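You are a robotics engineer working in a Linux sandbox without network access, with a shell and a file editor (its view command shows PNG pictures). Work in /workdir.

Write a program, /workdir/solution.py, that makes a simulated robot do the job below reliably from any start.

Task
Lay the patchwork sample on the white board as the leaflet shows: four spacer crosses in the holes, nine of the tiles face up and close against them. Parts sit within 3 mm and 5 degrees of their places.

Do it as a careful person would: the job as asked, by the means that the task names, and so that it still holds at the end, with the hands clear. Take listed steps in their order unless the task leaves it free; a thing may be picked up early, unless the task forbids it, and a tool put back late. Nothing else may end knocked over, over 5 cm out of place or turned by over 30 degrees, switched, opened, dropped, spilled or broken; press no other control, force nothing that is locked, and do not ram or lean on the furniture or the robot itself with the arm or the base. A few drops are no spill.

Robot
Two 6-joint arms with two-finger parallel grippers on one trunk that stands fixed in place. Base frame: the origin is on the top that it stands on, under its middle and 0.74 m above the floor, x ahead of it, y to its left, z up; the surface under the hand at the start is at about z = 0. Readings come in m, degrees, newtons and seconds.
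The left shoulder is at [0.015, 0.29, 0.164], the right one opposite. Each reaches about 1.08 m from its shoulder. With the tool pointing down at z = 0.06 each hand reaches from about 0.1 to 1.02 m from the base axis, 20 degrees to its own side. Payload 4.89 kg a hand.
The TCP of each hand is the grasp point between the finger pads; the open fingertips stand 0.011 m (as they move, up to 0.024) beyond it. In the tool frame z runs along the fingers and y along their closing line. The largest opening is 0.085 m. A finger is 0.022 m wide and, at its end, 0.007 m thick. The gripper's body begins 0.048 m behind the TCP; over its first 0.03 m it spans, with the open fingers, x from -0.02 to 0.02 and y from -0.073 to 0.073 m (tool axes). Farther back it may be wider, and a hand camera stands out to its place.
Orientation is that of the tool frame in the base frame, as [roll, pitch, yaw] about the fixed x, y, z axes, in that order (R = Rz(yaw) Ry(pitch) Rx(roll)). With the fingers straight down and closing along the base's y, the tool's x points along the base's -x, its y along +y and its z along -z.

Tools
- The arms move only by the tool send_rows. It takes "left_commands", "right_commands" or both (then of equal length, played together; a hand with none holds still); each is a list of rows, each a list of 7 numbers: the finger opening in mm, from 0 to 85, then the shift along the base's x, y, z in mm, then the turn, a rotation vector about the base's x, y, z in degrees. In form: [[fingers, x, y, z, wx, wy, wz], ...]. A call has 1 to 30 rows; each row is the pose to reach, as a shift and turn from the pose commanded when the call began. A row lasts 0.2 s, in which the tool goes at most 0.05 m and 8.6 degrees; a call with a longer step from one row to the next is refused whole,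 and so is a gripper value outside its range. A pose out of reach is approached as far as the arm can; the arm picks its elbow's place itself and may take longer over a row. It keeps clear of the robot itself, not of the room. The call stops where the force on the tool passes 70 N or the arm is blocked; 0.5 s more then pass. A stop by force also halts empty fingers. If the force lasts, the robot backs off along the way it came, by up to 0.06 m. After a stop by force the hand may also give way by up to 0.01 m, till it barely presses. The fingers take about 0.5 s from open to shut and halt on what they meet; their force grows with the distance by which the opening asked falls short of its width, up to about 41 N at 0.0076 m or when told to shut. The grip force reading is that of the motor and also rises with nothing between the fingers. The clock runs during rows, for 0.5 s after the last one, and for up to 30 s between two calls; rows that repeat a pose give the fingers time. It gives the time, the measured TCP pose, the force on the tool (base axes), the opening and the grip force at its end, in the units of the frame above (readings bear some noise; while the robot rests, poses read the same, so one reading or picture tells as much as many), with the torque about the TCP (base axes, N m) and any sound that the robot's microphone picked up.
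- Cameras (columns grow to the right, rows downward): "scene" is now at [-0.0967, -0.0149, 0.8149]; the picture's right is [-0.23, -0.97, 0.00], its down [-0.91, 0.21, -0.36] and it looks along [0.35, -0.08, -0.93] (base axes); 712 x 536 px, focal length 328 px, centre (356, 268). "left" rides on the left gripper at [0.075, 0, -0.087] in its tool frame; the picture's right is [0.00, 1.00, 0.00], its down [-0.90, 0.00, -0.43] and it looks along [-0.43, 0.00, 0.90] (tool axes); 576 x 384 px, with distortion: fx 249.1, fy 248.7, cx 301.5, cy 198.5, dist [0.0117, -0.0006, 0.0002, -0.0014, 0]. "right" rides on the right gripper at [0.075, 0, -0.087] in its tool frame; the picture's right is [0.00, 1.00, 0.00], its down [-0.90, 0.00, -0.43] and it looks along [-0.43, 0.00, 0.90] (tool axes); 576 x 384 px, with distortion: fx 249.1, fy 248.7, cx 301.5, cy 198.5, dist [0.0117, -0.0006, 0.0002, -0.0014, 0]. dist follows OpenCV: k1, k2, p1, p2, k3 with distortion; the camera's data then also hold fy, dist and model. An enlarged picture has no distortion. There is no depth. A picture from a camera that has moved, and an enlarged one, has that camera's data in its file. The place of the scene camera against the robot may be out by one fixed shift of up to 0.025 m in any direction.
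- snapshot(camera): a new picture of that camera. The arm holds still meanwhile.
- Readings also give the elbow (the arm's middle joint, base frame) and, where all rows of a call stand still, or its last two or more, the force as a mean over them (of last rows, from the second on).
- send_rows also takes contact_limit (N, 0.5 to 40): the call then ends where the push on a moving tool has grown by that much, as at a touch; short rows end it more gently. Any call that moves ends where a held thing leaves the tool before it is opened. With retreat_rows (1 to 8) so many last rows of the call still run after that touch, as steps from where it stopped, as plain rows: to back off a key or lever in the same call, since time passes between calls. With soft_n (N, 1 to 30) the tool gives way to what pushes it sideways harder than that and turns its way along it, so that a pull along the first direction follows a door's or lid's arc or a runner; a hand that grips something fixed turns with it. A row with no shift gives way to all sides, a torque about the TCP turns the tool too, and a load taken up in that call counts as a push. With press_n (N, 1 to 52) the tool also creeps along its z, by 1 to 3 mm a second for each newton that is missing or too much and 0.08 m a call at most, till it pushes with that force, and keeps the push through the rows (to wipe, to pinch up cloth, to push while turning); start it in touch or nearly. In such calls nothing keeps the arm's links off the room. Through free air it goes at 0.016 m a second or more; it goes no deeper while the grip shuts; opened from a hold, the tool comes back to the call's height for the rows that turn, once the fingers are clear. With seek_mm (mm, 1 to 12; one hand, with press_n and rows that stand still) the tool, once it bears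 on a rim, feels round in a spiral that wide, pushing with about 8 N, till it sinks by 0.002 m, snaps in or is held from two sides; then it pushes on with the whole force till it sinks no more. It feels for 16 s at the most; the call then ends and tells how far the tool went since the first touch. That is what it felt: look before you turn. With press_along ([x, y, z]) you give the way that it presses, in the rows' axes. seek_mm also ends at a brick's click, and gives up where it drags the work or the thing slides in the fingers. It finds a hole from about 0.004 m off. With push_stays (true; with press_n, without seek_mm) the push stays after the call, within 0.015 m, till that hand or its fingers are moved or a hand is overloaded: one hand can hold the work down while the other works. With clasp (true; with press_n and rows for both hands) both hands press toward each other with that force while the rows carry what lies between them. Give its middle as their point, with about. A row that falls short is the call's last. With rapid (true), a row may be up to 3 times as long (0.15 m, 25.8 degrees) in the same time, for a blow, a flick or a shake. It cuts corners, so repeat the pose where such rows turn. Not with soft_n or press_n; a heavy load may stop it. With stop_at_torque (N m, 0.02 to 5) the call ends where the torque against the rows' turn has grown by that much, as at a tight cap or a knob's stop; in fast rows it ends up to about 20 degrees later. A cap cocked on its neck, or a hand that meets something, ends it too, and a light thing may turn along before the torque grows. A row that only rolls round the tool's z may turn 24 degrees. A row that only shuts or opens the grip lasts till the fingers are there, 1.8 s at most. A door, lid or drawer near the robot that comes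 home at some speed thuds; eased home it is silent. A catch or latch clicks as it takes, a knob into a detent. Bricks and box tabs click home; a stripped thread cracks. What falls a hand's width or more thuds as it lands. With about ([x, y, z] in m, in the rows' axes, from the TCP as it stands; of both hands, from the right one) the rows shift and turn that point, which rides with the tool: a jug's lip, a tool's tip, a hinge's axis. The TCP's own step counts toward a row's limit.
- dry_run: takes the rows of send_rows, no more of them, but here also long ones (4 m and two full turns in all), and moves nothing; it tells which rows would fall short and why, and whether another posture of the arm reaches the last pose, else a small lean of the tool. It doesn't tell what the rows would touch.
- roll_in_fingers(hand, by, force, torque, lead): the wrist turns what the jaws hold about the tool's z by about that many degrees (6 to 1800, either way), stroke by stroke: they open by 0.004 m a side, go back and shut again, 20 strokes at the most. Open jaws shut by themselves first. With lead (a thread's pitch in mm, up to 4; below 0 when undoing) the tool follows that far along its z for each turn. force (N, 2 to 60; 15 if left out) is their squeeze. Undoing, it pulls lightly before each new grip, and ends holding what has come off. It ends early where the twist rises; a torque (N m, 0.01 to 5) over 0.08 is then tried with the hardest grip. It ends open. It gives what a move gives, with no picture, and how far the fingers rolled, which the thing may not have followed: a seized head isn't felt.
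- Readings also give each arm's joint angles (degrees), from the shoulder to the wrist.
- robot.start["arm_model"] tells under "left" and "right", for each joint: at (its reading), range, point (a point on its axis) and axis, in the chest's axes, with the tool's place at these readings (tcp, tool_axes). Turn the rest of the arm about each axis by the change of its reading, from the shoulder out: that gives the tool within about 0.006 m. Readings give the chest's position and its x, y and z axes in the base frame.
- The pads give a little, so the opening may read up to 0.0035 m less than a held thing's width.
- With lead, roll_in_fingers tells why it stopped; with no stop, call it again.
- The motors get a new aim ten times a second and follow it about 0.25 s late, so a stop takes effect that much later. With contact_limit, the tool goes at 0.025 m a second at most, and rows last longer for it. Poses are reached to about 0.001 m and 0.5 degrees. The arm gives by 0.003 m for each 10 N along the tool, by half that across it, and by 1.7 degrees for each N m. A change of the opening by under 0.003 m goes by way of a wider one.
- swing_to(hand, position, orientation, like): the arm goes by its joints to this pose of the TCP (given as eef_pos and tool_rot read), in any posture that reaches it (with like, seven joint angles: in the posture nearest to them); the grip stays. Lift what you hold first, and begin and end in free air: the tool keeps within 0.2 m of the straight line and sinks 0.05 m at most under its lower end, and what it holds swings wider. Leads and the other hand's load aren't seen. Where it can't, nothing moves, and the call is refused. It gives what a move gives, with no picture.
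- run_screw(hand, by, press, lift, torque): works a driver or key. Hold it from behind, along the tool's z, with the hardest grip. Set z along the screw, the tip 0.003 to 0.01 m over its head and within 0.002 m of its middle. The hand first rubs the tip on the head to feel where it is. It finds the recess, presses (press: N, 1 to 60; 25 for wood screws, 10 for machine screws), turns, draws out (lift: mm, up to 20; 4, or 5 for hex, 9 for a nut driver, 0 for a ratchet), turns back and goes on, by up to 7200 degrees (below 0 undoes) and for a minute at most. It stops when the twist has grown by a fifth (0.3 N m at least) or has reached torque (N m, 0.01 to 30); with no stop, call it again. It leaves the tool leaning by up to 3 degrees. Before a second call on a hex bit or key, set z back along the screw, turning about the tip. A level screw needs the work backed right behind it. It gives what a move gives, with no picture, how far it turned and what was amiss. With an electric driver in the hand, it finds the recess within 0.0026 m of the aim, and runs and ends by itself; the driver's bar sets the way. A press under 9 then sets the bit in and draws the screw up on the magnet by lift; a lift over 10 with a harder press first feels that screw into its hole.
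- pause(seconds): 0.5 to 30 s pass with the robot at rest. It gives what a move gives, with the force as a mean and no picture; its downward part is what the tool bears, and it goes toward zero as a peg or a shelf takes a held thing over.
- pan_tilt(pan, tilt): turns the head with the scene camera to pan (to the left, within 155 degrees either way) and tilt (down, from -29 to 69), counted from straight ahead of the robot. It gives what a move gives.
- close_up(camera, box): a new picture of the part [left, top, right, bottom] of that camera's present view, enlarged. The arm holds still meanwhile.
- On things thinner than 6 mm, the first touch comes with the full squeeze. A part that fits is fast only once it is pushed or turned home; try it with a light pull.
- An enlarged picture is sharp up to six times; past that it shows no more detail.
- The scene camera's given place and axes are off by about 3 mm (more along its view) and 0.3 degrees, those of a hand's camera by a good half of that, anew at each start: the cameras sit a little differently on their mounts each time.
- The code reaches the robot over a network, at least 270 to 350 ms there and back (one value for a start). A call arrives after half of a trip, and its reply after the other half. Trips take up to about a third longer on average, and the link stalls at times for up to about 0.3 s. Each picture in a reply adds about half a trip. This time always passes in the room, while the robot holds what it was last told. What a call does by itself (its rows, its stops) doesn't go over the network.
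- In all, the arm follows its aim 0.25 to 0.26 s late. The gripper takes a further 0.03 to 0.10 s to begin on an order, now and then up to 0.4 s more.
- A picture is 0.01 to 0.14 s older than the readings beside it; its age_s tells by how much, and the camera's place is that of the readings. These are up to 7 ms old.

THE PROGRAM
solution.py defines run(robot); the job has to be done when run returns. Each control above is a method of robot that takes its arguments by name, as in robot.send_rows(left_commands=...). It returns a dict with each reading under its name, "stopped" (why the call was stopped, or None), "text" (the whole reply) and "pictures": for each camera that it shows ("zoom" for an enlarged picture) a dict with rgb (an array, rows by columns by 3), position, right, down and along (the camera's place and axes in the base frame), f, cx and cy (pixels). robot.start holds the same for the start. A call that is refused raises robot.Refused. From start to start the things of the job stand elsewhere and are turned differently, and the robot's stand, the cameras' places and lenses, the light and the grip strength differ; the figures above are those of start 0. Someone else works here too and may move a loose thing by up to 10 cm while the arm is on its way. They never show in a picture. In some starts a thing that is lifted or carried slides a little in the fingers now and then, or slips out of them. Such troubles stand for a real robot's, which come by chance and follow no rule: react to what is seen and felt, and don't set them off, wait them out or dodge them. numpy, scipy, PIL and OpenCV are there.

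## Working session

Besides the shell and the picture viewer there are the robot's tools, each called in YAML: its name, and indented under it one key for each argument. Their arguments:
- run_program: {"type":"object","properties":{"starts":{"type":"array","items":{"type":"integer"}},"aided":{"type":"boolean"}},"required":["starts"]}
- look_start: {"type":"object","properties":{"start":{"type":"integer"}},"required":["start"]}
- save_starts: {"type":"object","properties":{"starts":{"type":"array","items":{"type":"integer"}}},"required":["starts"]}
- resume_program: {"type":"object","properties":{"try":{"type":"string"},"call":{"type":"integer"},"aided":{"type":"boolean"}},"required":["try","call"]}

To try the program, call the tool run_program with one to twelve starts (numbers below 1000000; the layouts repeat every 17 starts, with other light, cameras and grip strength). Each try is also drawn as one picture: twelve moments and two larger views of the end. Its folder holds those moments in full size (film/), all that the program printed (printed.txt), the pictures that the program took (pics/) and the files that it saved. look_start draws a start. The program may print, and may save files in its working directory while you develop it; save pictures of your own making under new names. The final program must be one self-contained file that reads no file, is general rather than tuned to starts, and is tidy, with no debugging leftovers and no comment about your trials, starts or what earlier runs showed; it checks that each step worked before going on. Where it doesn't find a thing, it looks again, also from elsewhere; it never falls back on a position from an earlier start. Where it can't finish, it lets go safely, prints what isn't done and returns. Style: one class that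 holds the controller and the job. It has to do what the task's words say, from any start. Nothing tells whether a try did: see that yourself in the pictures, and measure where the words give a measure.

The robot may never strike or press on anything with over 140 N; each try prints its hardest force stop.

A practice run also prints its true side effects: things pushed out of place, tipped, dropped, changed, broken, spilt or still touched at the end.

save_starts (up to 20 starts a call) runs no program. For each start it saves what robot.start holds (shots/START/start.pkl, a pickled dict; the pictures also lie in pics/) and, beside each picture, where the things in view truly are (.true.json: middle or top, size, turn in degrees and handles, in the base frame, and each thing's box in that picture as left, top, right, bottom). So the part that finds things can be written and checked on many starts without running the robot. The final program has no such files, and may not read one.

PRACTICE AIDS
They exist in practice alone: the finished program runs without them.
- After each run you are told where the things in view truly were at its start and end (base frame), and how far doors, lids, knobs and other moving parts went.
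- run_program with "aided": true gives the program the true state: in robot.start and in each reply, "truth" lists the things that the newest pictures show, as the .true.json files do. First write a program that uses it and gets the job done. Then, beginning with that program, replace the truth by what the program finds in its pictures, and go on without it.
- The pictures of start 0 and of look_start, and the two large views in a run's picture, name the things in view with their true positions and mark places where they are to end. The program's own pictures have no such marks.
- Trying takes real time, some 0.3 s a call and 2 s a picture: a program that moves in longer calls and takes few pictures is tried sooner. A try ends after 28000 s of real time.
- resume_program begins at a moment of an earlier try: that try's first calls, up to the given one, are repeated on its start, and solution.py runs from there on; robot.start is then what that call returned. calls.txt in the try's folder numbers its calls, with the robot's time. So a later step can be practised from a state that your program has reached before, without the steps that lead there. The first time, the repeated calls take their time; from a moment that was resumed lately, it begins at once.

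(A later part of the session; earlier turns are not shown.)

```bash
cd /workdir; grep -v 'plan\|settle' runs/015_start25/trace.txt | cut -c1-210 | sed -n '3,62p'
```

```text
 151.1 #64 see v24 cross [342.3, -345.8, 0.0] tilt 0.0 change [-0.1, -0.4, 0.0] [0.0, 0.0, 0.1]
 167.9 #71 held v25 [-0.4, -0.1, 0.5] [-0.2, -0.4, 0.3] gap 0.012 F [-0.15, 0.15, -0.15]
 174.1 #74 held v26 [0.0, -0.1, -0.4] [0.1, -0.5, -0.1] gap 0.012 F [0.13, 0.2, 0.22]
 192.0 #85 lower True off [0.2, 0.5, -0.3] [0.1, -0.1, -0.1]
 197.9 #89 see v27 cross [292.0, -127.6, 9.0] tilt 0.0 change [0.0, 0.5, 0.0] [0.0, 0.0, -0.1]
 213.7 #93 see v28 cross [368.7, -249.1, 0.0] tilt 0.0 change [-0.2, -0.2, 0.0] [0.0, 0.0, -0.2]
 229.7 #100 held v29 [-0.2, 0.1, -0.0] [0.1, -1.0, 0.0] gap 0.0116 F [0.0, -0.27, 0.17]
 233.9 #103 held v30 [-0.1, 0.0, 0.2] [0.0, 0.1, -0.1] gap 0.0116 F [-0.24, -0.27, 0.16]
!! INJECTED drop of cross at [28.2, -28.4, 25.5]
!! Trouble with the far left cross: the right hand was stopped on its way down: dropped.
 249.4 #116 survey tiles 9 crosses [([292.0, -127.6, 26.5], (0.0)), ([324.6, -100.1, 19.2], (78.7)), ([452.0, -464.9, 17.5], (0.0)), ([480.4, -401.6, 9.2], (78.7))] misfits [] cpu 13.3
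 285.7 #121 see v38 cross [452.5, -466.6, -0.0] tilt 0.0 change [0.5, -1.7, 0.0] [0.0, 0.0, 0.8]
 306.6 #130 held v39 [0.1, 0.4, 0.1] [0.2, -0.9, -0.2] gap 0.0119 F [-0.14, 0.1, -0.24]
 313.4 #133 held v40 [-0.1, -0.0, 0.0] [0.0, -0.1, 0.1] gap 0.0119 F [-0.17, -0.21, -0.04]
 332.6 #144 lower True off [-0.0, -0.1, -0.0] [-0.1, -0.1, 0.1]
 339.0 #148 see v41 cross [292.1, -72.2, 9.0] tilt 0.0 change [0.2, -0.1, -0.0] [0.0, 0.0, -0.1]
 366.6 #154 see v42 cross [464.2, -403.5, 12.6] tilt 78.7 change [1.0, -1.7, -0.0] [-0.0, -0.0, 0.4]
 386.2 #161 held v42 [0.0, 0.0, 0.0] [0.0, 0.0, 0.0] gap 0.0191 F [0.18, -0.02, 0.07]
!! INJECTED drop of cross at [-72.7, 71.8, 59.3]
!! Trouble with the far left cross: the left arm did not get through: dropped.
 402.2 #173 survey tiles 9 crosses [([292.0, -127.6, 26.5], (0.0)), ([292.1, -72.2, 26.5], (0.0)), ([260.4, -42.9, 19.2], (78.7)), ([324.6, -100.1, 19.2], (78.7))] misfits [] cpu 12.0
 435.8 #177 see v50 cross [247.3, -27.9, 30.6] tilt 78.7 change [-3.9, 0.5, 8.0] [-0.0, 0.0, 0.3]
 447.9 #181 see v51 cross [247.6, -27.5, 30.6] tilt 78.7 change [0.3, 0.3, 0.0] [0.0, 0.0, -0.3]
 474.0 #192 held v51 [0.0, 0.0, 0.0] [0.0, 0.0, 0.0] gap 0.0193 F [0.04, -0.01, 0.03]
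 476.3 #193 held v51 [0.0, 0.0, 0.0] [0.0, 0.0, 0.0] gap 0.0193 F [0.04, -0.01, 0.03]
 492.7 #204 lower True off [0.4, 0.2, -0.1] [-0.1, -0.2, -0.1]
 498.3 #208 see v52 cross [233.7, -164.5, 30.6] tilt 78.7 change [0.9, -0.3, -0.0] [-0.0, -0.0, 0.4]
 508.9 #212 see v53 cross [233.8, -164.6, 30.6] tilt 78.7 change [0.2, -0.1, 0.0] [-0.0, 0.0, 0.2]
 529.8 #222 held v54 [1.9, 0.4, -0.9] [0.6, 2.6, 0.3] gap 0.0116 F [-0.03, 0.3, -0.14]
 532.4 #223 send NOT REACHED right {} stopped in row 6 (right hand): the held thing left the tool; the commanded pose is now the measured one off [-41.8, -50.5, -8.0] [42.2, 66.4, 5.0] force [-0.5, 0.3, -0.6]
!! Trouble with the far left cross: the right arm did not get through: stopped in row 6 (right hand): the held thing left the tool; the commanded pose is now the measured one.
 541.1 #233 survey tiles 9 crosses [([292.0, -127.6, 26.5], (0.0)), ([292.1, -72.2, 26.5], (0.0)), ([324.7, -100.1, 19.2], (78.7)), ([102.8, -28.2, 9.2], (78.7))] misfits [] cpu 10.5
 571.2 #237 see v62 cross [89.7, -39.0, 12.6] tilt 78.7 change [-0.2, 0.5, -0.0] [0.0, -0.0, -0.7]
 588.3 #243 held v62 [0.0, 0.0, 0.0] [0.0, 0.0, 0.0] gap 0.0357 F [0.06, 0.03, 0.07]
 591.4 #244 held v62 [0.0, 0.0, 0.0] [0.0, 0.0, 0.0] gap 0.0357 F [0.06, 0.03, 0.07]
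 606.0 #254 lower True off [0.5, 0.7, 1.5] [-0.1, 0.2, -0.1]
 612.0 #258 see v63 cross [253.7, -188.6, 30.6] tilt 78.7 change [2.3, 0.3, 0.0] [-0.0, 0.0, -1.3]
 623.5 #262 see v64 cross [253.7, -188.3, 30.6] tilt 78.7 change [0.0, 0.3, 0.0] [0.0, 0.0, -0.1]
 641.3 #270 held v65 [0.9, -0.6, -0.1] [0.5, 1.9, -0.2] gap 0.0116 F [-0.01, 0.07, -0.02]
 647.9 #273 held v66 [-0.8, 0.0, 1.2] [0.8, -1.3, 0.9] gap 0.0116 F [-0.04, 0.1, 0.07]
 673.9 #288 lower True off [-0.2, 0.2, -0.1] [0.1, 0.2, -0.1]
 679.9 #292 see v67 cross [348.7, -72.6, 9.0] tilt 0.0 change [0.8, -0.6, 0.0] [0.0, 0.0, 0.1]
 705.6 #298 see v68 cross [333.7, -109.5, 30.6] tilt 78.7 change [-4.6, 1.1, 8.0] [-0.0, 0.0, -0.6]
 711.9 #301 see v69 cross [333.6, -109.6, 30.6] tilt 78.7 change [-0.0, -0.1, 0.0] [-0.0, -0.0, 0.1]
 731.4 #310 held v70 [1.1, -0.6, -0.7] [-0.6, 3.3, 0.4] gap 0.0116 F [0.02, 0.02, -0.29]
 738.5 #313 held v71 [2.0, -0.1, -2.9] [-0.9, 4.7, -2.7] gap 0.0116 F [0.07, -0.15, -0.19]
 743.0 #316 held v72 [-1.5, -0.1, 2.6] [-4.4, -0.8, -3.4] gap 0.0116 F [0.27, 0.08, -0.02]
 747.2 #319 held v73 [0.3, 0.0, -0.6] [-1.2, -0.3, -1.1] gap 0.0116 F [0.09, -0.22, -0.01]
 769.8 #332 lower True off [0.4, 0.2, 0.1] [-0.1, -0.0, -0.1]
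 775.5 #336 see v74 cross [388.6, -92.7, 28.0] tilt 16.2 change [40.6, 35.3, 19.0] [3.8, 15.7, -8.0]
 792.3 #340 see v75 cross [389.0, -95.2, 30.6] tilt 78.7 change [0.4, -2.5, 2.6] [60.2, -92.6, -10.5]
 801.4 #343 see v76 cross [388.5, -95.9, 30.6] tilt 78.7 change [-0.5, -0.6, 0.0] [0.0, 0.0, 0.1]
 816.9 #350 held v77 [1.7, -0.4, -0.9] [-0.0, 3.7, 0.0] gap 0.0115 F [0.03, 0.15, -0.28]
 825.5 #354 held v78 [-0.8, 0.0, 1.3] [-0.1, -0.4, 0.2] gap 0.0115 F [-0.06, -0.04, -0.2]
 829.4 #357 held v79 [0.1, 0.0, -0.3] [0.0, -0.4, 0.1] gap 0.0115 F [0.41, -0.12, -0.25]
 847.7 #367 lower True off [-0.3, 0.6, 0.1] [0.1, 0.0, 0.2]
 853.8 #371 see v80 cross [347.2, -125.5, 40.6] tilt 78.7 change [-0.8, 2.5, 31.6] [-71.8, -71.4, -0.3]
 873.8 #376 see v81 cross [330.4, -106.0, 40.6] tilt 78.7 change [-16.7, 19.5, 0.0] [-117.1, -105.2, -1.5]
 891.9 #380 see v82 cross [349.2, -129.2, 18.0] tilt 0.0 change [18.8, -23.2, -22.6] [-76.1, -66.9, 3.0]
 906.6 #383 see v83 cross [330.2, -105.8, 40.6] tilt 78.7 change [-19.0, 23.4, 22.6] [76.1, 66.9, -3.1]
```

```bash
cd /workdir; for s in 18 19 20 32; do echo == $s; grep -B7 'slid too far' runs/015_start$s/trace.txt | grep -v settle | cut -c1-170; done; grep -B4 'fell short' runs/015_start29/trace.txt | cut -c1-200
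```

```text
== 18
 692.4 #296 see v78 cross [261.5, 11.4, 30.6] tilt 78.7 change [0.3, 0.3, 0.0] [-0.0, -0.0, 0.3]
 692.4 #296 plan cross at [261.5, 11.4, 30.6] left park 55 lean 42.0 w 12 open 32 free 6.7 cost 1.7 goal [28.0, 28.0, -9.0] cpu 1.5
 707.6 #301 see v79 cross [261.4, 11.6, 30.6] tilt 78.7 change [-0.1, 0.2, 0.0] [0.0, 0.0, -0.0]
 729.0 #312 held v80 [1.8, -0.4, -1.6] [0.3, 4.7, -0.1] gap 0.0116 F [0.03, -0.03, -0.09]
 735.9 #315 held v81 [-0.9, -0.1, 1.8] [0.5, 0.2, -0.7] gap 0.0116 F [-0.2, 0.18, -0.13]
 739.0 #318 held v82 [0.1, -0.0, -0.1] [0.0, 0.3, -0.2] gap 0.0116 F [-0.1, 0.0, 0.06]
!! Trouble with the far left cross: the cross has slid too far in the fingers.
== 19
 234.6 #109 plan cross at [109.9, -79.8, 12.6] right park 55 lean 42.0 w 12 open 32 free 5.0 cost 2.0 goal [28.0, -28.0, -9.0] cpu 1.9
 234.6 #109 plan cross at [109.9, -79.8, 12.6] right park 55 lean 42.0 w 12 open 32 free 5.0 cost 2.0 goal [28.0, -28.0, -9.0] cpu 2.1
 265.5 #113 see v36 cross [110.0, -80.2, 12.6] tilt 78.7 change [0.1, -0.3, -0.0] [0.0, -0.0, -0.1]
 288.9 #124 held v37 [1.0, -0.5, -0.1] [0.3, 2.1, -0.1] gap 0.0115 F [-0.19, 0.12, -0.12]
 297.7 #128 held v38 [1.3, 0.2, -1.7] [0.5, 3.1, 1.3] gap 0.0115 F [-0.1, -0.44, 0.0]
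 301.4 #131 held v39 [0.1, -0.0, -0.3] [-0.1, 0.9, -0.1] gap 0.0115 F [-0.08, -0.13, -0.46]
!! Trouble with the far left cross: the cross has slid too far in the fingers.
== 20
 115.4 #60 plan cross at [419.0, -326.8, 9.0] right park 55 lean 0.0 w 12 open 32 free 14.0 cost 1.5 goal [-28.0, -28.0, -9.0] cpu 1.1
 115.4 #60 plan cross at [367.0, -228.4, 12.6] right park 55 lean 42.0 w 12 open 32 free 1.9 cost 3.3 goal [-28.0, 28.0, -9.0] cpu 1.7
 151.0 #64 see v24 cross [367.6, -228.9, 12.6] tilt 78.7 change [0.6, -0.5, -0.0] [-0.0, -0.0, -0.0]
 172.4 #73 held v25 [1.8, -2.3, -1.6] [0.4, 3.6, -2.2] gap 0.0117 F [0.19, 0.1, -0.06]
 181.3 #77 held v26 [0.7, -0.0, -1.4] [0.1, 0.7, -0.4] gap 0.0117 F [0.18, 0.0, 0.03]
 186.0 #80 held v27 [-0.4, 0.0, 0.7] [0.1, -0.9, 0.3] gap 0.0117 F [-0.26, 0.21, -0.04]
!! Trouble with the far left cross: the cross has slid too far in the fingers.
--
 209.6 #95 plan cross at [419.0, -326.8, 9.0] right park 55 lean 0.0 w 12 open 32 free 14.0 cost 1.5 goal [-28.0, -28.0, -9.0] cpu 1.4
 209.6 #95 plan cross at [365.9, -226.8, 12.6] left park 55 lean 42.0 w 12 open 32 free 5.2 cost 2.9 goal [-28.0, -28.0, -9.0] cpu 2.1
 246.8 #100 see v35 cross [366.4, -227.4, 12.6] tilt 78.7 change [0.5, -0.6, -0.0] [0.0, 0.0, 0.1]
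 262.8 #106 held v36 [1.6, 0.2, -1.9] [-0.2, 4.2, -0.2] gap 0.0115 F [-0.26, -0.14, -0.01]
 272.3 #110 held v37 [0.7, 0.0, -1.5] [-0.1, 0.7, -0.0] gap 0.0115 F [-0.07, -0.18, 0.42]
 275.7 #113 held v38 [0.1, 0.0, -0.1] [0.0, -0.1, 0.2] gap 0.0115 F [-0.15, -0.21, -0.11]
!! Trouble with the far left cross: the cross has slid too far in the fingers.
--
 608.7 #240 lower True off [0.6, 0.0, -0.1] [-0.1, 0.0, -0.2]
 614.4 #244 see v69 cross [256.5, -87.4, 30.6] tilt 78.7 change [0.7, -0.3, -0.0] [0.0, 0.0, -0.2]
 614.4 #244 plan cross at [256.5, -87.4, 30.6] right park 55 lean 42.0 w 12 open 32 free 6.7 cost 1.5 goal [-28.0, -28.0, -9.0] cpu 1.5
 626.2 #248 see v70 cross [256.5, -87.5, 30.6] tilt 78.7 change [-0.0, -0.1, 0.0] [-0.0, 0.0, -0.2]
 643.5 #256 held v71 [1.5, 0.0, -1.9] [0.1, 4.9, 0.2] gap 0.0116 F [0.15, 0.07, 0.08]
 650.0 #259 held v72 [0.3, 0.0, -0.4] [0.0, 1.0, 0.5] gap 0.0116 F [-0.09, 0.03, 0.04]
!! Trouble with the far left cross: the cross has slid too far in the fingers.
== 32
 377.4 #159 plan cross at [436.6, -113.4, 12.6] left park 55 lean 42.0 w 12 open 32 free 6.7 cost 3.7 goal [-28.0, 28.0, -9.0] cpu 1.2
 377.4 #159 plan cross at [297.7, -457.9, 0.0] right park 55 lean 15.0 w 12 open 32 free 21.8 cost 2.8 goal [-28.0, -28.0, -9.0] cpu 1.0
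 377.4 #159 plan cross at [436.6, -113.4, 12.6] left park 55 lean 42.0 w 12 open 32 free 6.7 cost 3.7 goal [-28.0, 28.0, -9.0] cpu 1.3
 415.8 #164 see v53 cross [436.7, -113.9, 12.6] tilt 78.7 change [0.1, -0.4, 0.0] [-0.0, 0.0, 0.8]
 431.5 #171 held v54 [1.2, 0.6, -1.2] [-0.4, 2.0, 0.2] gap 0.0116 F [-0.19, -0.05, 0.02]
 438.1 #174 held v55 [-0.2, 0.0, 0.1] [-0.3, -0.1, 0.2] gap 0.0116 F [0.25, 0.26, 0.05]
!! Trouble with the far left cross: the cross has slid too far in the fingers.
 747.0 #326 survey tiles 9 crosses [([291.8, 27.9, 26.5], (0.0)), ([291.6, -27.5, 26.5], (0.0)), ([348.4, -28.0, 26.5], (0.0)), ([321.5, -14.7, 19.2], (78.7))] misfits [] cpu 9.1
 747.0 #326 plan cross at [334.5, -3.5, 22.6] left park 55 lean 42.0 w 12 open 32 free -3.8 cost 29.5 goal [28.0, 28.0, -9.0] cpu 2.6
 747.0 #326 plan cross at [334.5, -3.5, 22.6] left park 55 lean 42.0 w 12 open 32 free -3.8 cost 29.5 goal [28.0, 28.0, -9.0] cpu 3.0
 771.7 #328 send NOT REACHED left {} None off [-0.4, 1.8, -6.3] [-0.2, 0.1, 0.0] force [-0.9, 0.2, 0.2]
!! Trouble with the far left cross: the left arm did not get through: it fell short.
 777.8 #337 survey tiles 9 crosses [([291.8, 27.9, 26.5], (0.0)), ([291.6, -27.5, 26.5], (0.0)), ([348.4, -28.0, 26.5], (0.0)), ([321.5, -14.6, 19.2], (78.7))] misfits [] cpu 10.3
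 777.8 #337 plan cross at [334.5, -3.5, 22.6] left park 55 lean 42.0 w 12 open 32 free -3.8 cost 32.4 goal [28.0, 28.0, -9.0] cpu 2.3
 777.8 #337 plan cross at [334.5, -3.5, 22.6] left park 55 lean 42.0 w 12 open 32 free -3.8 cost 32.4 goal [28.0, 28.0, -9.0] cpu 2.2
 800.5 #338 send NOT REACHED left {} None off [3.2, -1.8, 3.7] [0.2, -0.2, 0.1] force [0.2, -0.6, 0.6]
!! Trouble with the far left cross: the left arm did not get through: it fell short.
```

```bash
cd /workdir; wc -l dev/p*.py; cat dev/build.sh; cat dev/p0_head.py dev/p1_arm.py
```

```text
  145 dev/p0_head.py
  175 dev/p1_arm.py
  359 dev/p2_vision.py
  175 dev/p3_motion.py
  220 dev/p4_look.py
  367 dev/p5_job.py
   15 dev/plot.py
 1456 total
#!/bin/bash
# usage: build.sh [suffix files...]
cd /workdir; cat dev/p[0-9]*.py "$@" > solution.py; python3 -m py_compile solution.py && wc -l solution.py
"""Lay the patchwork sample: four spacer crosses, then the middle, edge and corner tiles.

The pattern is read from the card, the parts are found with the scene camera, and
each grasp and placement is measured with the hand cameras, which are calibrated
on the holes of the board. Lengths are in metres, angles in radians.
"""
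import collections
import contextlib
import functools
import itertools
from types import SimpleNamespace

import cv2
import numpy as np
from scipy.optimize import least_squares
from scipy.spatial.transform import Rotation

DEG = np.pi / 180
UP = np.array([0.0, 0.0, 1.0])
SIGNS = np.array(list(itertools.product((-1, 1), repeat=3)))
HANDS = ("left", "right")

# The parts. A tile's frame lies in the middle of its face, a cross's at the tip of its peg.
BOARD_Z, BOARD_HALF = 0.018, 0.105
PITCH, HOLE = 0.056, 0.0066
TILE, TILE_THICK = 0.052, 0.010
PEG, ARMS_TOP, CROSS_TOP = 0.009, 0.016, 0.035
CROSS_BOXES = np.array([  # half sizes along x and y, lower and upper end
    [0.0030, 0.0030, 0.0012, PEG],
    [0.0120, 0.00165, PEG, ARMS_TOP], [0.00165, 0.0120, PEG, ARMS_TOP],
    [0.0070, 0.0013, ARMS_TOP, CROSS_TOP], [0.0013, 0.0070, ARMS_TOP, CROSS_TOP]])
CORNERS = [(1, 1), (1, -1), (-1, 1), (-1, -1)]
EDGES = [(1, 0), (0, 1), (0, -1), (-1, 0)]
MIDDLE = (0, 0)
SLOTS = [MIDDLE] + EDGES + CORNERS
NAMES = dict(zip(SLOTS, ("middle", "far", "left", "right", "near", "far left", "far right", "near left", "near right")))

# The card and the leaflet lean back on their stands: width, length up the slope.
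SIGN_LEAN = 30 * DEG
CARD, LEAFLET = (0.225, 0.249), (0.42, 0.30)
CARD_PITCH, CARD_CELL, CARD_MIDDLE = 0.0673, 0.0635, 0.107

# The robot.
UPPER_ARM, FOREARM, WRIST_OFFSET, WRIST_LINK, TOOL_LENGTH = 0.425, 0.392, 0.134, 0.100, 0.242
JOINT_LOW = np.array([-165, -90, 8, -60, 15, -171]) * DEG
JOINT_HIGH = np.array([165, 107, 161.5, 268, 165, 171]) * DEG
FINGER_HALF, WIDE = 0.011, 0.085
CARRY, PUSH_GAP = 0.064, 0.032
# An idle arm rests out of the scene camera's way, or stands upright with its shoulder turned aside.
REST = np.array([55, -22, 52, 30, 90, 0]) * DEG
PARKS = [REST] + [np.array([pan, 0, 20, 20, 90, 0]) * DEG for pan in (100, 140, 0, -50, -90)]
# From where the left hand looks for a missing part: x, y, yaw and lean in degrees.
LOOKOUTS = [(0.28, 0.02, 180, 25), (0.33, 0.0, 0, 0), (0.33, 0.3, 20, 10), (0.33, 0.48, 150, 25),
            (0.25, 0.22, 215, 25), (0.28, -0.2, 200, 25)]

# A tool pose, the width between the fingers, a cost, and whether the hold is good enough to set the part by.
Grasp = collections.namedtuple("Grasp", "tool width cost exact")


# ---------------------------------------------------------------- poses

def frame(position=(0, 0, 0), rotvec=(0, 0, 0)):
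    pose = np.eye(4)
    pose[:3, :3] = Rotation.from_rotvec(rotvec).as_matrix()
    pose[:3, 3] = position
    return pose


def spun(yaw):
    return frame(rotvec=(0, 0, yaw))


def moved(pose, shift):
    return frame(shift) @ pose


def raised(pose, z):
    """The same pose at height z."""
    return moved(pose, UP * (z - pose[2, 3]))


def carried(pose, points):
    """Points of a frame in the base frame; also for a stack of poses."""
    shift = pose[:3, 3] if pose.ndim == 2 else pose[:, None, :3, 3]
    return np.asarray(points) @ np.swapaxes(pose[..., :3, :3], -1, -2) + shift


def turn_between(start, goal):
    return Rotation.from_matrix(goal[:3, :3] @ start[:3, :3].T).as_rotvec()


def distance(first, second):
    return np.linalg.norm((first - second)[:3, 3])


def blend(start, goal, share):
    pose = frame(rotvec=turn_between(start, goal) * share) @ start
    pose[:3, 3] = (start + (goal - start) * share)[:3, 3]
    return pose


def heading(pose):
    return np.arctan2(pose[1, 0], pose[0, 0])


def wrapped(value):
    return (value + np.pi) % (2 * np.pi) - np.pi


def quarter_turns(pose):
    return [pose @ spun(quarter * np.pi / 2) for quarter in range(4)]


def angle(first, second):
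    return np.linalg.norm(turn_between(first, second))


def nearest(poses, other):
    """The one of these poses that is turned least against the other."""
    return min(poses, key=lambda pose: angle(pose, other))


def hole_pose(board, corner):
    return board @ frame((corner[0] * PITCH / 2, corner[1] * PITCH / 2, 0))


def slot_pose(board, slot):
    return board @ frame((slot[0] * PITCH, slot[1] * PITCH, TILE_THICK))


def tool_down(position, yaw, lean=0.0):
    """Fingers down and the camera looking along yaw; a positive lean brings the camera lower."""
    return frame(position, (0, 0, yaw)) @ frame(rotvec=(0, -lean, 0)) @ frame(rotvec=(0, np.pi, 0))


def pinch(axes, tips, yaw, lean, width):
    """The tool pose that puts the middle of the fingertips at a point, at this opening."""
    return axes @ tool_down(tips, yaw, lean) @ frame(-UP * fingertip(width))


def fingertip(gap):
    """How far the fingertips stand beyond the TCP at this opening."""
    return np.interp(gap, [0, 0.012, 0.030, 0.052, 0.060, 0.072, 0.085],
                     [0.0241, 0.0243, 0.0236, 0.0206, 0.0189, 0.0156, 0.011])


# ---------------------------------------------------------------- arm model
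# Joint sets are rows of six angles. The left arm is the mirror image of the right one.

def partner_of(hand):
    return HANDS[1 - HANDS.index(hand)]


def mirror(shoulder):
    return np.array([1.0, -np.sign(shoulder[1]), 1.0])


def arm_axes(joints):
    """Unit vectors of the right arm: sideways, upper arm, forearm, wrist link, tool x, tool z."""
    pan, lift, elbow, pitch, swing, roll = (joints[:, k, None] for k in range(6))
    ahead = np.hstack([np.cos(pan), np.sin(pan), 0 * pan])
    side = np.cross(UP, ahead)
    upper, fore, link = (ahead * np.sin(a) + UP * np.cos(a)
                         for a in (lift, lift + elbow, lift + elbow - pitch + np.pi / 2))
    z = side * np.cos(swing) + np.cross(side, link) * np.sin(swing)
    x = -link * np.cos(roll) - np.cross(z, link) * np.sin(roll)
    return side, upper, fore, link, x, z


def tool_poses(shoulder, joints):
    side, upper, fore, link, x, z = (a * mirror(shoulder) for a in arm_axes(joints))
    poses = np.tile(np.eye(4), (len(joints), 1, 1))
    poses[:, :3, 0], poses[:, :3, 1], poses[:, :3, 2] = x, np.cross(z, x), z
    poses[:, :3, 3] = (shoulder + UPPER_ARM * upper + FOREARM * fore + WRIST_OFFSET * side
                       + WRIST_LINK * link + TOOL_LENGTH * z)
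    return poses


def joints_for(shoulder, poses):
    """The elbow-up joint sets that give these tool poses; NaN where there is none."""
    flip = mirror(shoulder)
    x, z = poses[:, :3, 0] * flip, poses[:, :3, 2] * flip
    wrist = (poses[:, :3, 3] - shoulder) * flip - TOOL_LENGTH * z
    with np.errstate(invalid="ignore", divide="ignore"):
        pan = (np.arctan2(wrist[:, 1], wrist[:, 0])
               - np.arcsin(WRIST_OFFSET / np.hypot(wrist[:, 0], wrist[:, 1])))
        ahead = np.c_[np.cos(pan), np.sin(pan), 0 * pan]
        side = np.cross(UP, ahead)
        swing = np.arccos((z * side).sum(1))
        link = np.cross(z, side) / np.sin(swing)[:, None]
        wrist = wrist - WRIST_LINK * link
        out, high = (wrist * ahead).sum(1), wrist[:, 2]
        elbow = np.arccos((out ** 2 + high ** 2 - UPPER_ARM ** 2 - FOREARM ** 2)
                          / (2 * UPPER_ARM * FOREARM))
        lift = np.arctan2(out, high) - np.arctan2(FOREARM * np.sin(elbow),
                                                  UPPER_ARM + FOREARM * np.cos(elbow))
        pitch = lift + elbow + np.pi / 2 - np.arctan2((link * ahead).sum(1), link[:, 2])
        roll = np.arctan2(-(x * np.cross(z, link)).sum(1), -(x * link).sum(1))
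        pitch = wrapped(pitch - 104 * DEG) + 104 * DEG
    return np.c_[pan, lift, elbow, pitch, swing, roll]


def balls(start, end, radius, count):
    """A rod as a row of balls (x, y, z, radius), for each pair of start and end."""
    share = np.linspace(0, 1, count)[:, None]
    middles = np.asarray(start)[..., None, :] * (1 - share) + np.asarray(end)[..., None, :] * share
    return np.concatenate([middles, np.full(middles.shape[:-1] + (1,), radius)], -1)


def hand_balls(gap):
    """The gripper and its camera in the tool frame; the last six balls are the fingers."""
    tip = fingertip(gap)
    parts = [balls((0, 0, -0.080), (0, 0, -0.160), 0.040, 4),
             balls((-0.042, 0, -0.092), (-0.042, 0, -0.114), 0.022, 2),
             balls((0.050, 0, -0.110), (0.080, 0, -0.100), 0.023, 2)]
    parts += [balls((0, y * (gap / 2 + 0.016), tip - 0.052), (0, y * 0.052, -0.085), 0.020, 3) for y in (-1, 1)]
    parts += [balls((0, y, tip - 0.011), (0, y, tip - 0.033), 0.011, 3) for y in (-gap / 2 - 0.005, gap / 2 + 0.005)]
    return np.vstack(parts)


def finger_boxes(gap):
    """Middles and half sizes of the fingers' thin ends and thicker shafts, in the tool frame."""
    tip = fingertip(gap)
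    return np.array([[(0, side * (gap + thick) / 2, tip - back), (FINGER_HALF, thick / 2, length / 2)]
                     for side in (-1, 1) for thick, back, length in ((0.007, 0.004, 0.008), (0.013, 0.028, 0.04))])


def clearance(tool, gap, points, support):
    """How far the hand stays from the table and these points; the fingers may come close to the support."""
    points = points[np.linalg.norm(points - tool[:3, 3], axis=1) < 0.19]
    local = np.vstack([carried(np.linalg.inv(tool), points), (1, 1, 1)])
    body = hand_balls(gap)[:-6]
    rooms = [room_between(body, np.insert(local, 3, 0.003, 1)), lowest(tool, body) - 0.006]
    local = local[np.append(points[:, 2] > support + 0.003, True)]
    for middle, half in finger_boxes(gap):
        outside = np.abs(local - middle) - half
        rooms += [(np.linalg.norm(np.maximum(outside, 0), axis=1) + np.minimum(outside.max(1), 0)).min(),
                  3 * (carried(tool, middle + SIGNS * half)[:, 2].min() - support)]
    return min(rooms)


def lowest(tools, local):
    """The height of the lowest point of balls in the tool frame."""
    return (carried(tools, local[:, :3])[..., 2] - local[:, 3]).min(-1)


def lifted(tool, support):
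    """The pose over this one at which the hand and what it took from the support pass over everything."""
    return moved(tool, UP * (CARRY - min(support, lowest(tool, hand_balls(TILE)[:-6]))))


def arm_balls(shoulder, joints, local):
    """Balls that fill the arm: from foot to elbow, the forearm, and the wrist with those of the tool frame."""
    side, upper, fore, link, x, z = (a * mirror(shoulder) for a in arm_axes(joints))
    top = shoulder + 0 * side
    elbow = shoulder + UPPER_ARM * upper
    wrist1 = elbow + FOREARM * fore
    wrist2 = wrist1 + WRIST_OFFSET * side
    wrist3 = wrist2 + WRIST_LINK * link
    trunk = [balls(top - 0.16 * UP, top - 0.14 * UP, 0.076, 2),
             balls(top - 0.10 * UP, top + 0.02 * UP, 0.061, 4),
             balls(top + 0.04 * side, top + 0.158 * side, 0.061, 4),
             balls(top + 0.138 * side + 0.04 * upper, elbow + 0.138 * side, 0.052, 10),
             balls(elbow + 0.02 * side, elbow + 0.147 * side, 0.057, 4)]
    forearm = balls(elbow + 0.007 * side + 0.04 * fore, wrist1 + 0.007 * side, 0.040, 10)
    middles = (wrist3 + TOOL_LENGTH * z)[:, None] + local[:, :3] @ np.stack([x, np.cross(z, x), z], 1)
    hand = [balls(wrist1 - 0.013 * side, wrist2, 0.041, 4),
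            balls(wrist2 - 0.01 * link, wrist3 + 0.01 * link, 0.041, 4),
            balls(wrist3 - 0.02 * z, wrist3 + 0.06 * z, 0.041, 3),
            np.dstack([middles, np.broadcast_to(local[:, 3], middles.shape[:2])])]
    return np.concatenate(trunk, 1), forearm, np.concatenate(hand, 1)


MAST = np.vstack([balls((0, 0, 0.0), (0, 0, 0.025), 0.056, 2),
                  balls((0, 0, 0.05), (0, 0, 0.07), 0.042, 2),
                  balls((0.045, 0, 0.098), (-0.11, 0, 0.098), 0.032, 8),
                  balls((0, 0, 0.12), (-0.12, 0, 0.75), 0.022, 28),
                  balls((-0.12, 0, 0.78), (-0.12, 0, 0.86), 0.085, 2)])


def room_between(first, second):
    """The least distance between two sets of balls, for each pose."""
    a, b = first[..., :3], second[..., :3]
    squared = ((a * a).sum(-1)[..., :, None] + (b * b).sum(-1)[..., None, :]
               - 2 * a @ np.swapaxes(b, -1, -2))
    return (np.sqrt(np.abs(squared)) - first[..., :, None, 3] - second[..., None, :, 3]).min((-1, -2))


def room_to_sign(body, pose, size):
    """The least distance from balls to a leaning sign and the stand behind it."""
    local = carried(np.linalg.inv(pose), body[..., :3])
    outside = np.stack([local[..., 0] - size[1], np.abs(local[..., 1]) - size[0] / 2, local[..., 2]], -1)
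    return (np.linalg.norm(np.maximum(outside, 0), axis=-1) - body[..., 3]).min(-1)


def straight_joints(shoulder, start, goal, count):
    """Joint sets that take the TCP along a line while the last joint turns evenly."""
    ends = tool_poses(shoulder, np.array([start, goal]))
    share = np.linspace(0, 1, count)[:, None]
    poses = np.tile(ends[0], (count, 1, 1))
    poses[:, :3, 2:] += share[..., None] * (ends[1] - ends[0])[:3, 2:]
    poses[:, :3, 2] /= np.linalg.norm(poses[:, :3, 2], axis=1)[:, None]
    joints = joints_for(shoulder, poses)
    joints[:, 5] = start[5] + share[:, 0] * (goal[5] - start[5])
    return joints


def spaced(poses, step, turn):
    """Poses out of a dense path, at most a step and a turn apart."""
    turns = Rotation.from_matrix(poses[:, :3, :3])
    sizes = np.maximum(np.linalg.norm(np.diff(poses[:, :3, 3], axis=0), axis=1) / step,
                       (turns[1:] * turns[:-1].inv()).magnitude() / turn)
    chosen, run = [], 0.0
    for pose, size in zip(poses[:-1], sizes):
        if run + size > 1:
            chosen.append(pose)
            run = 0.0
        run += size
    return chosen + [poses[-1]]
```

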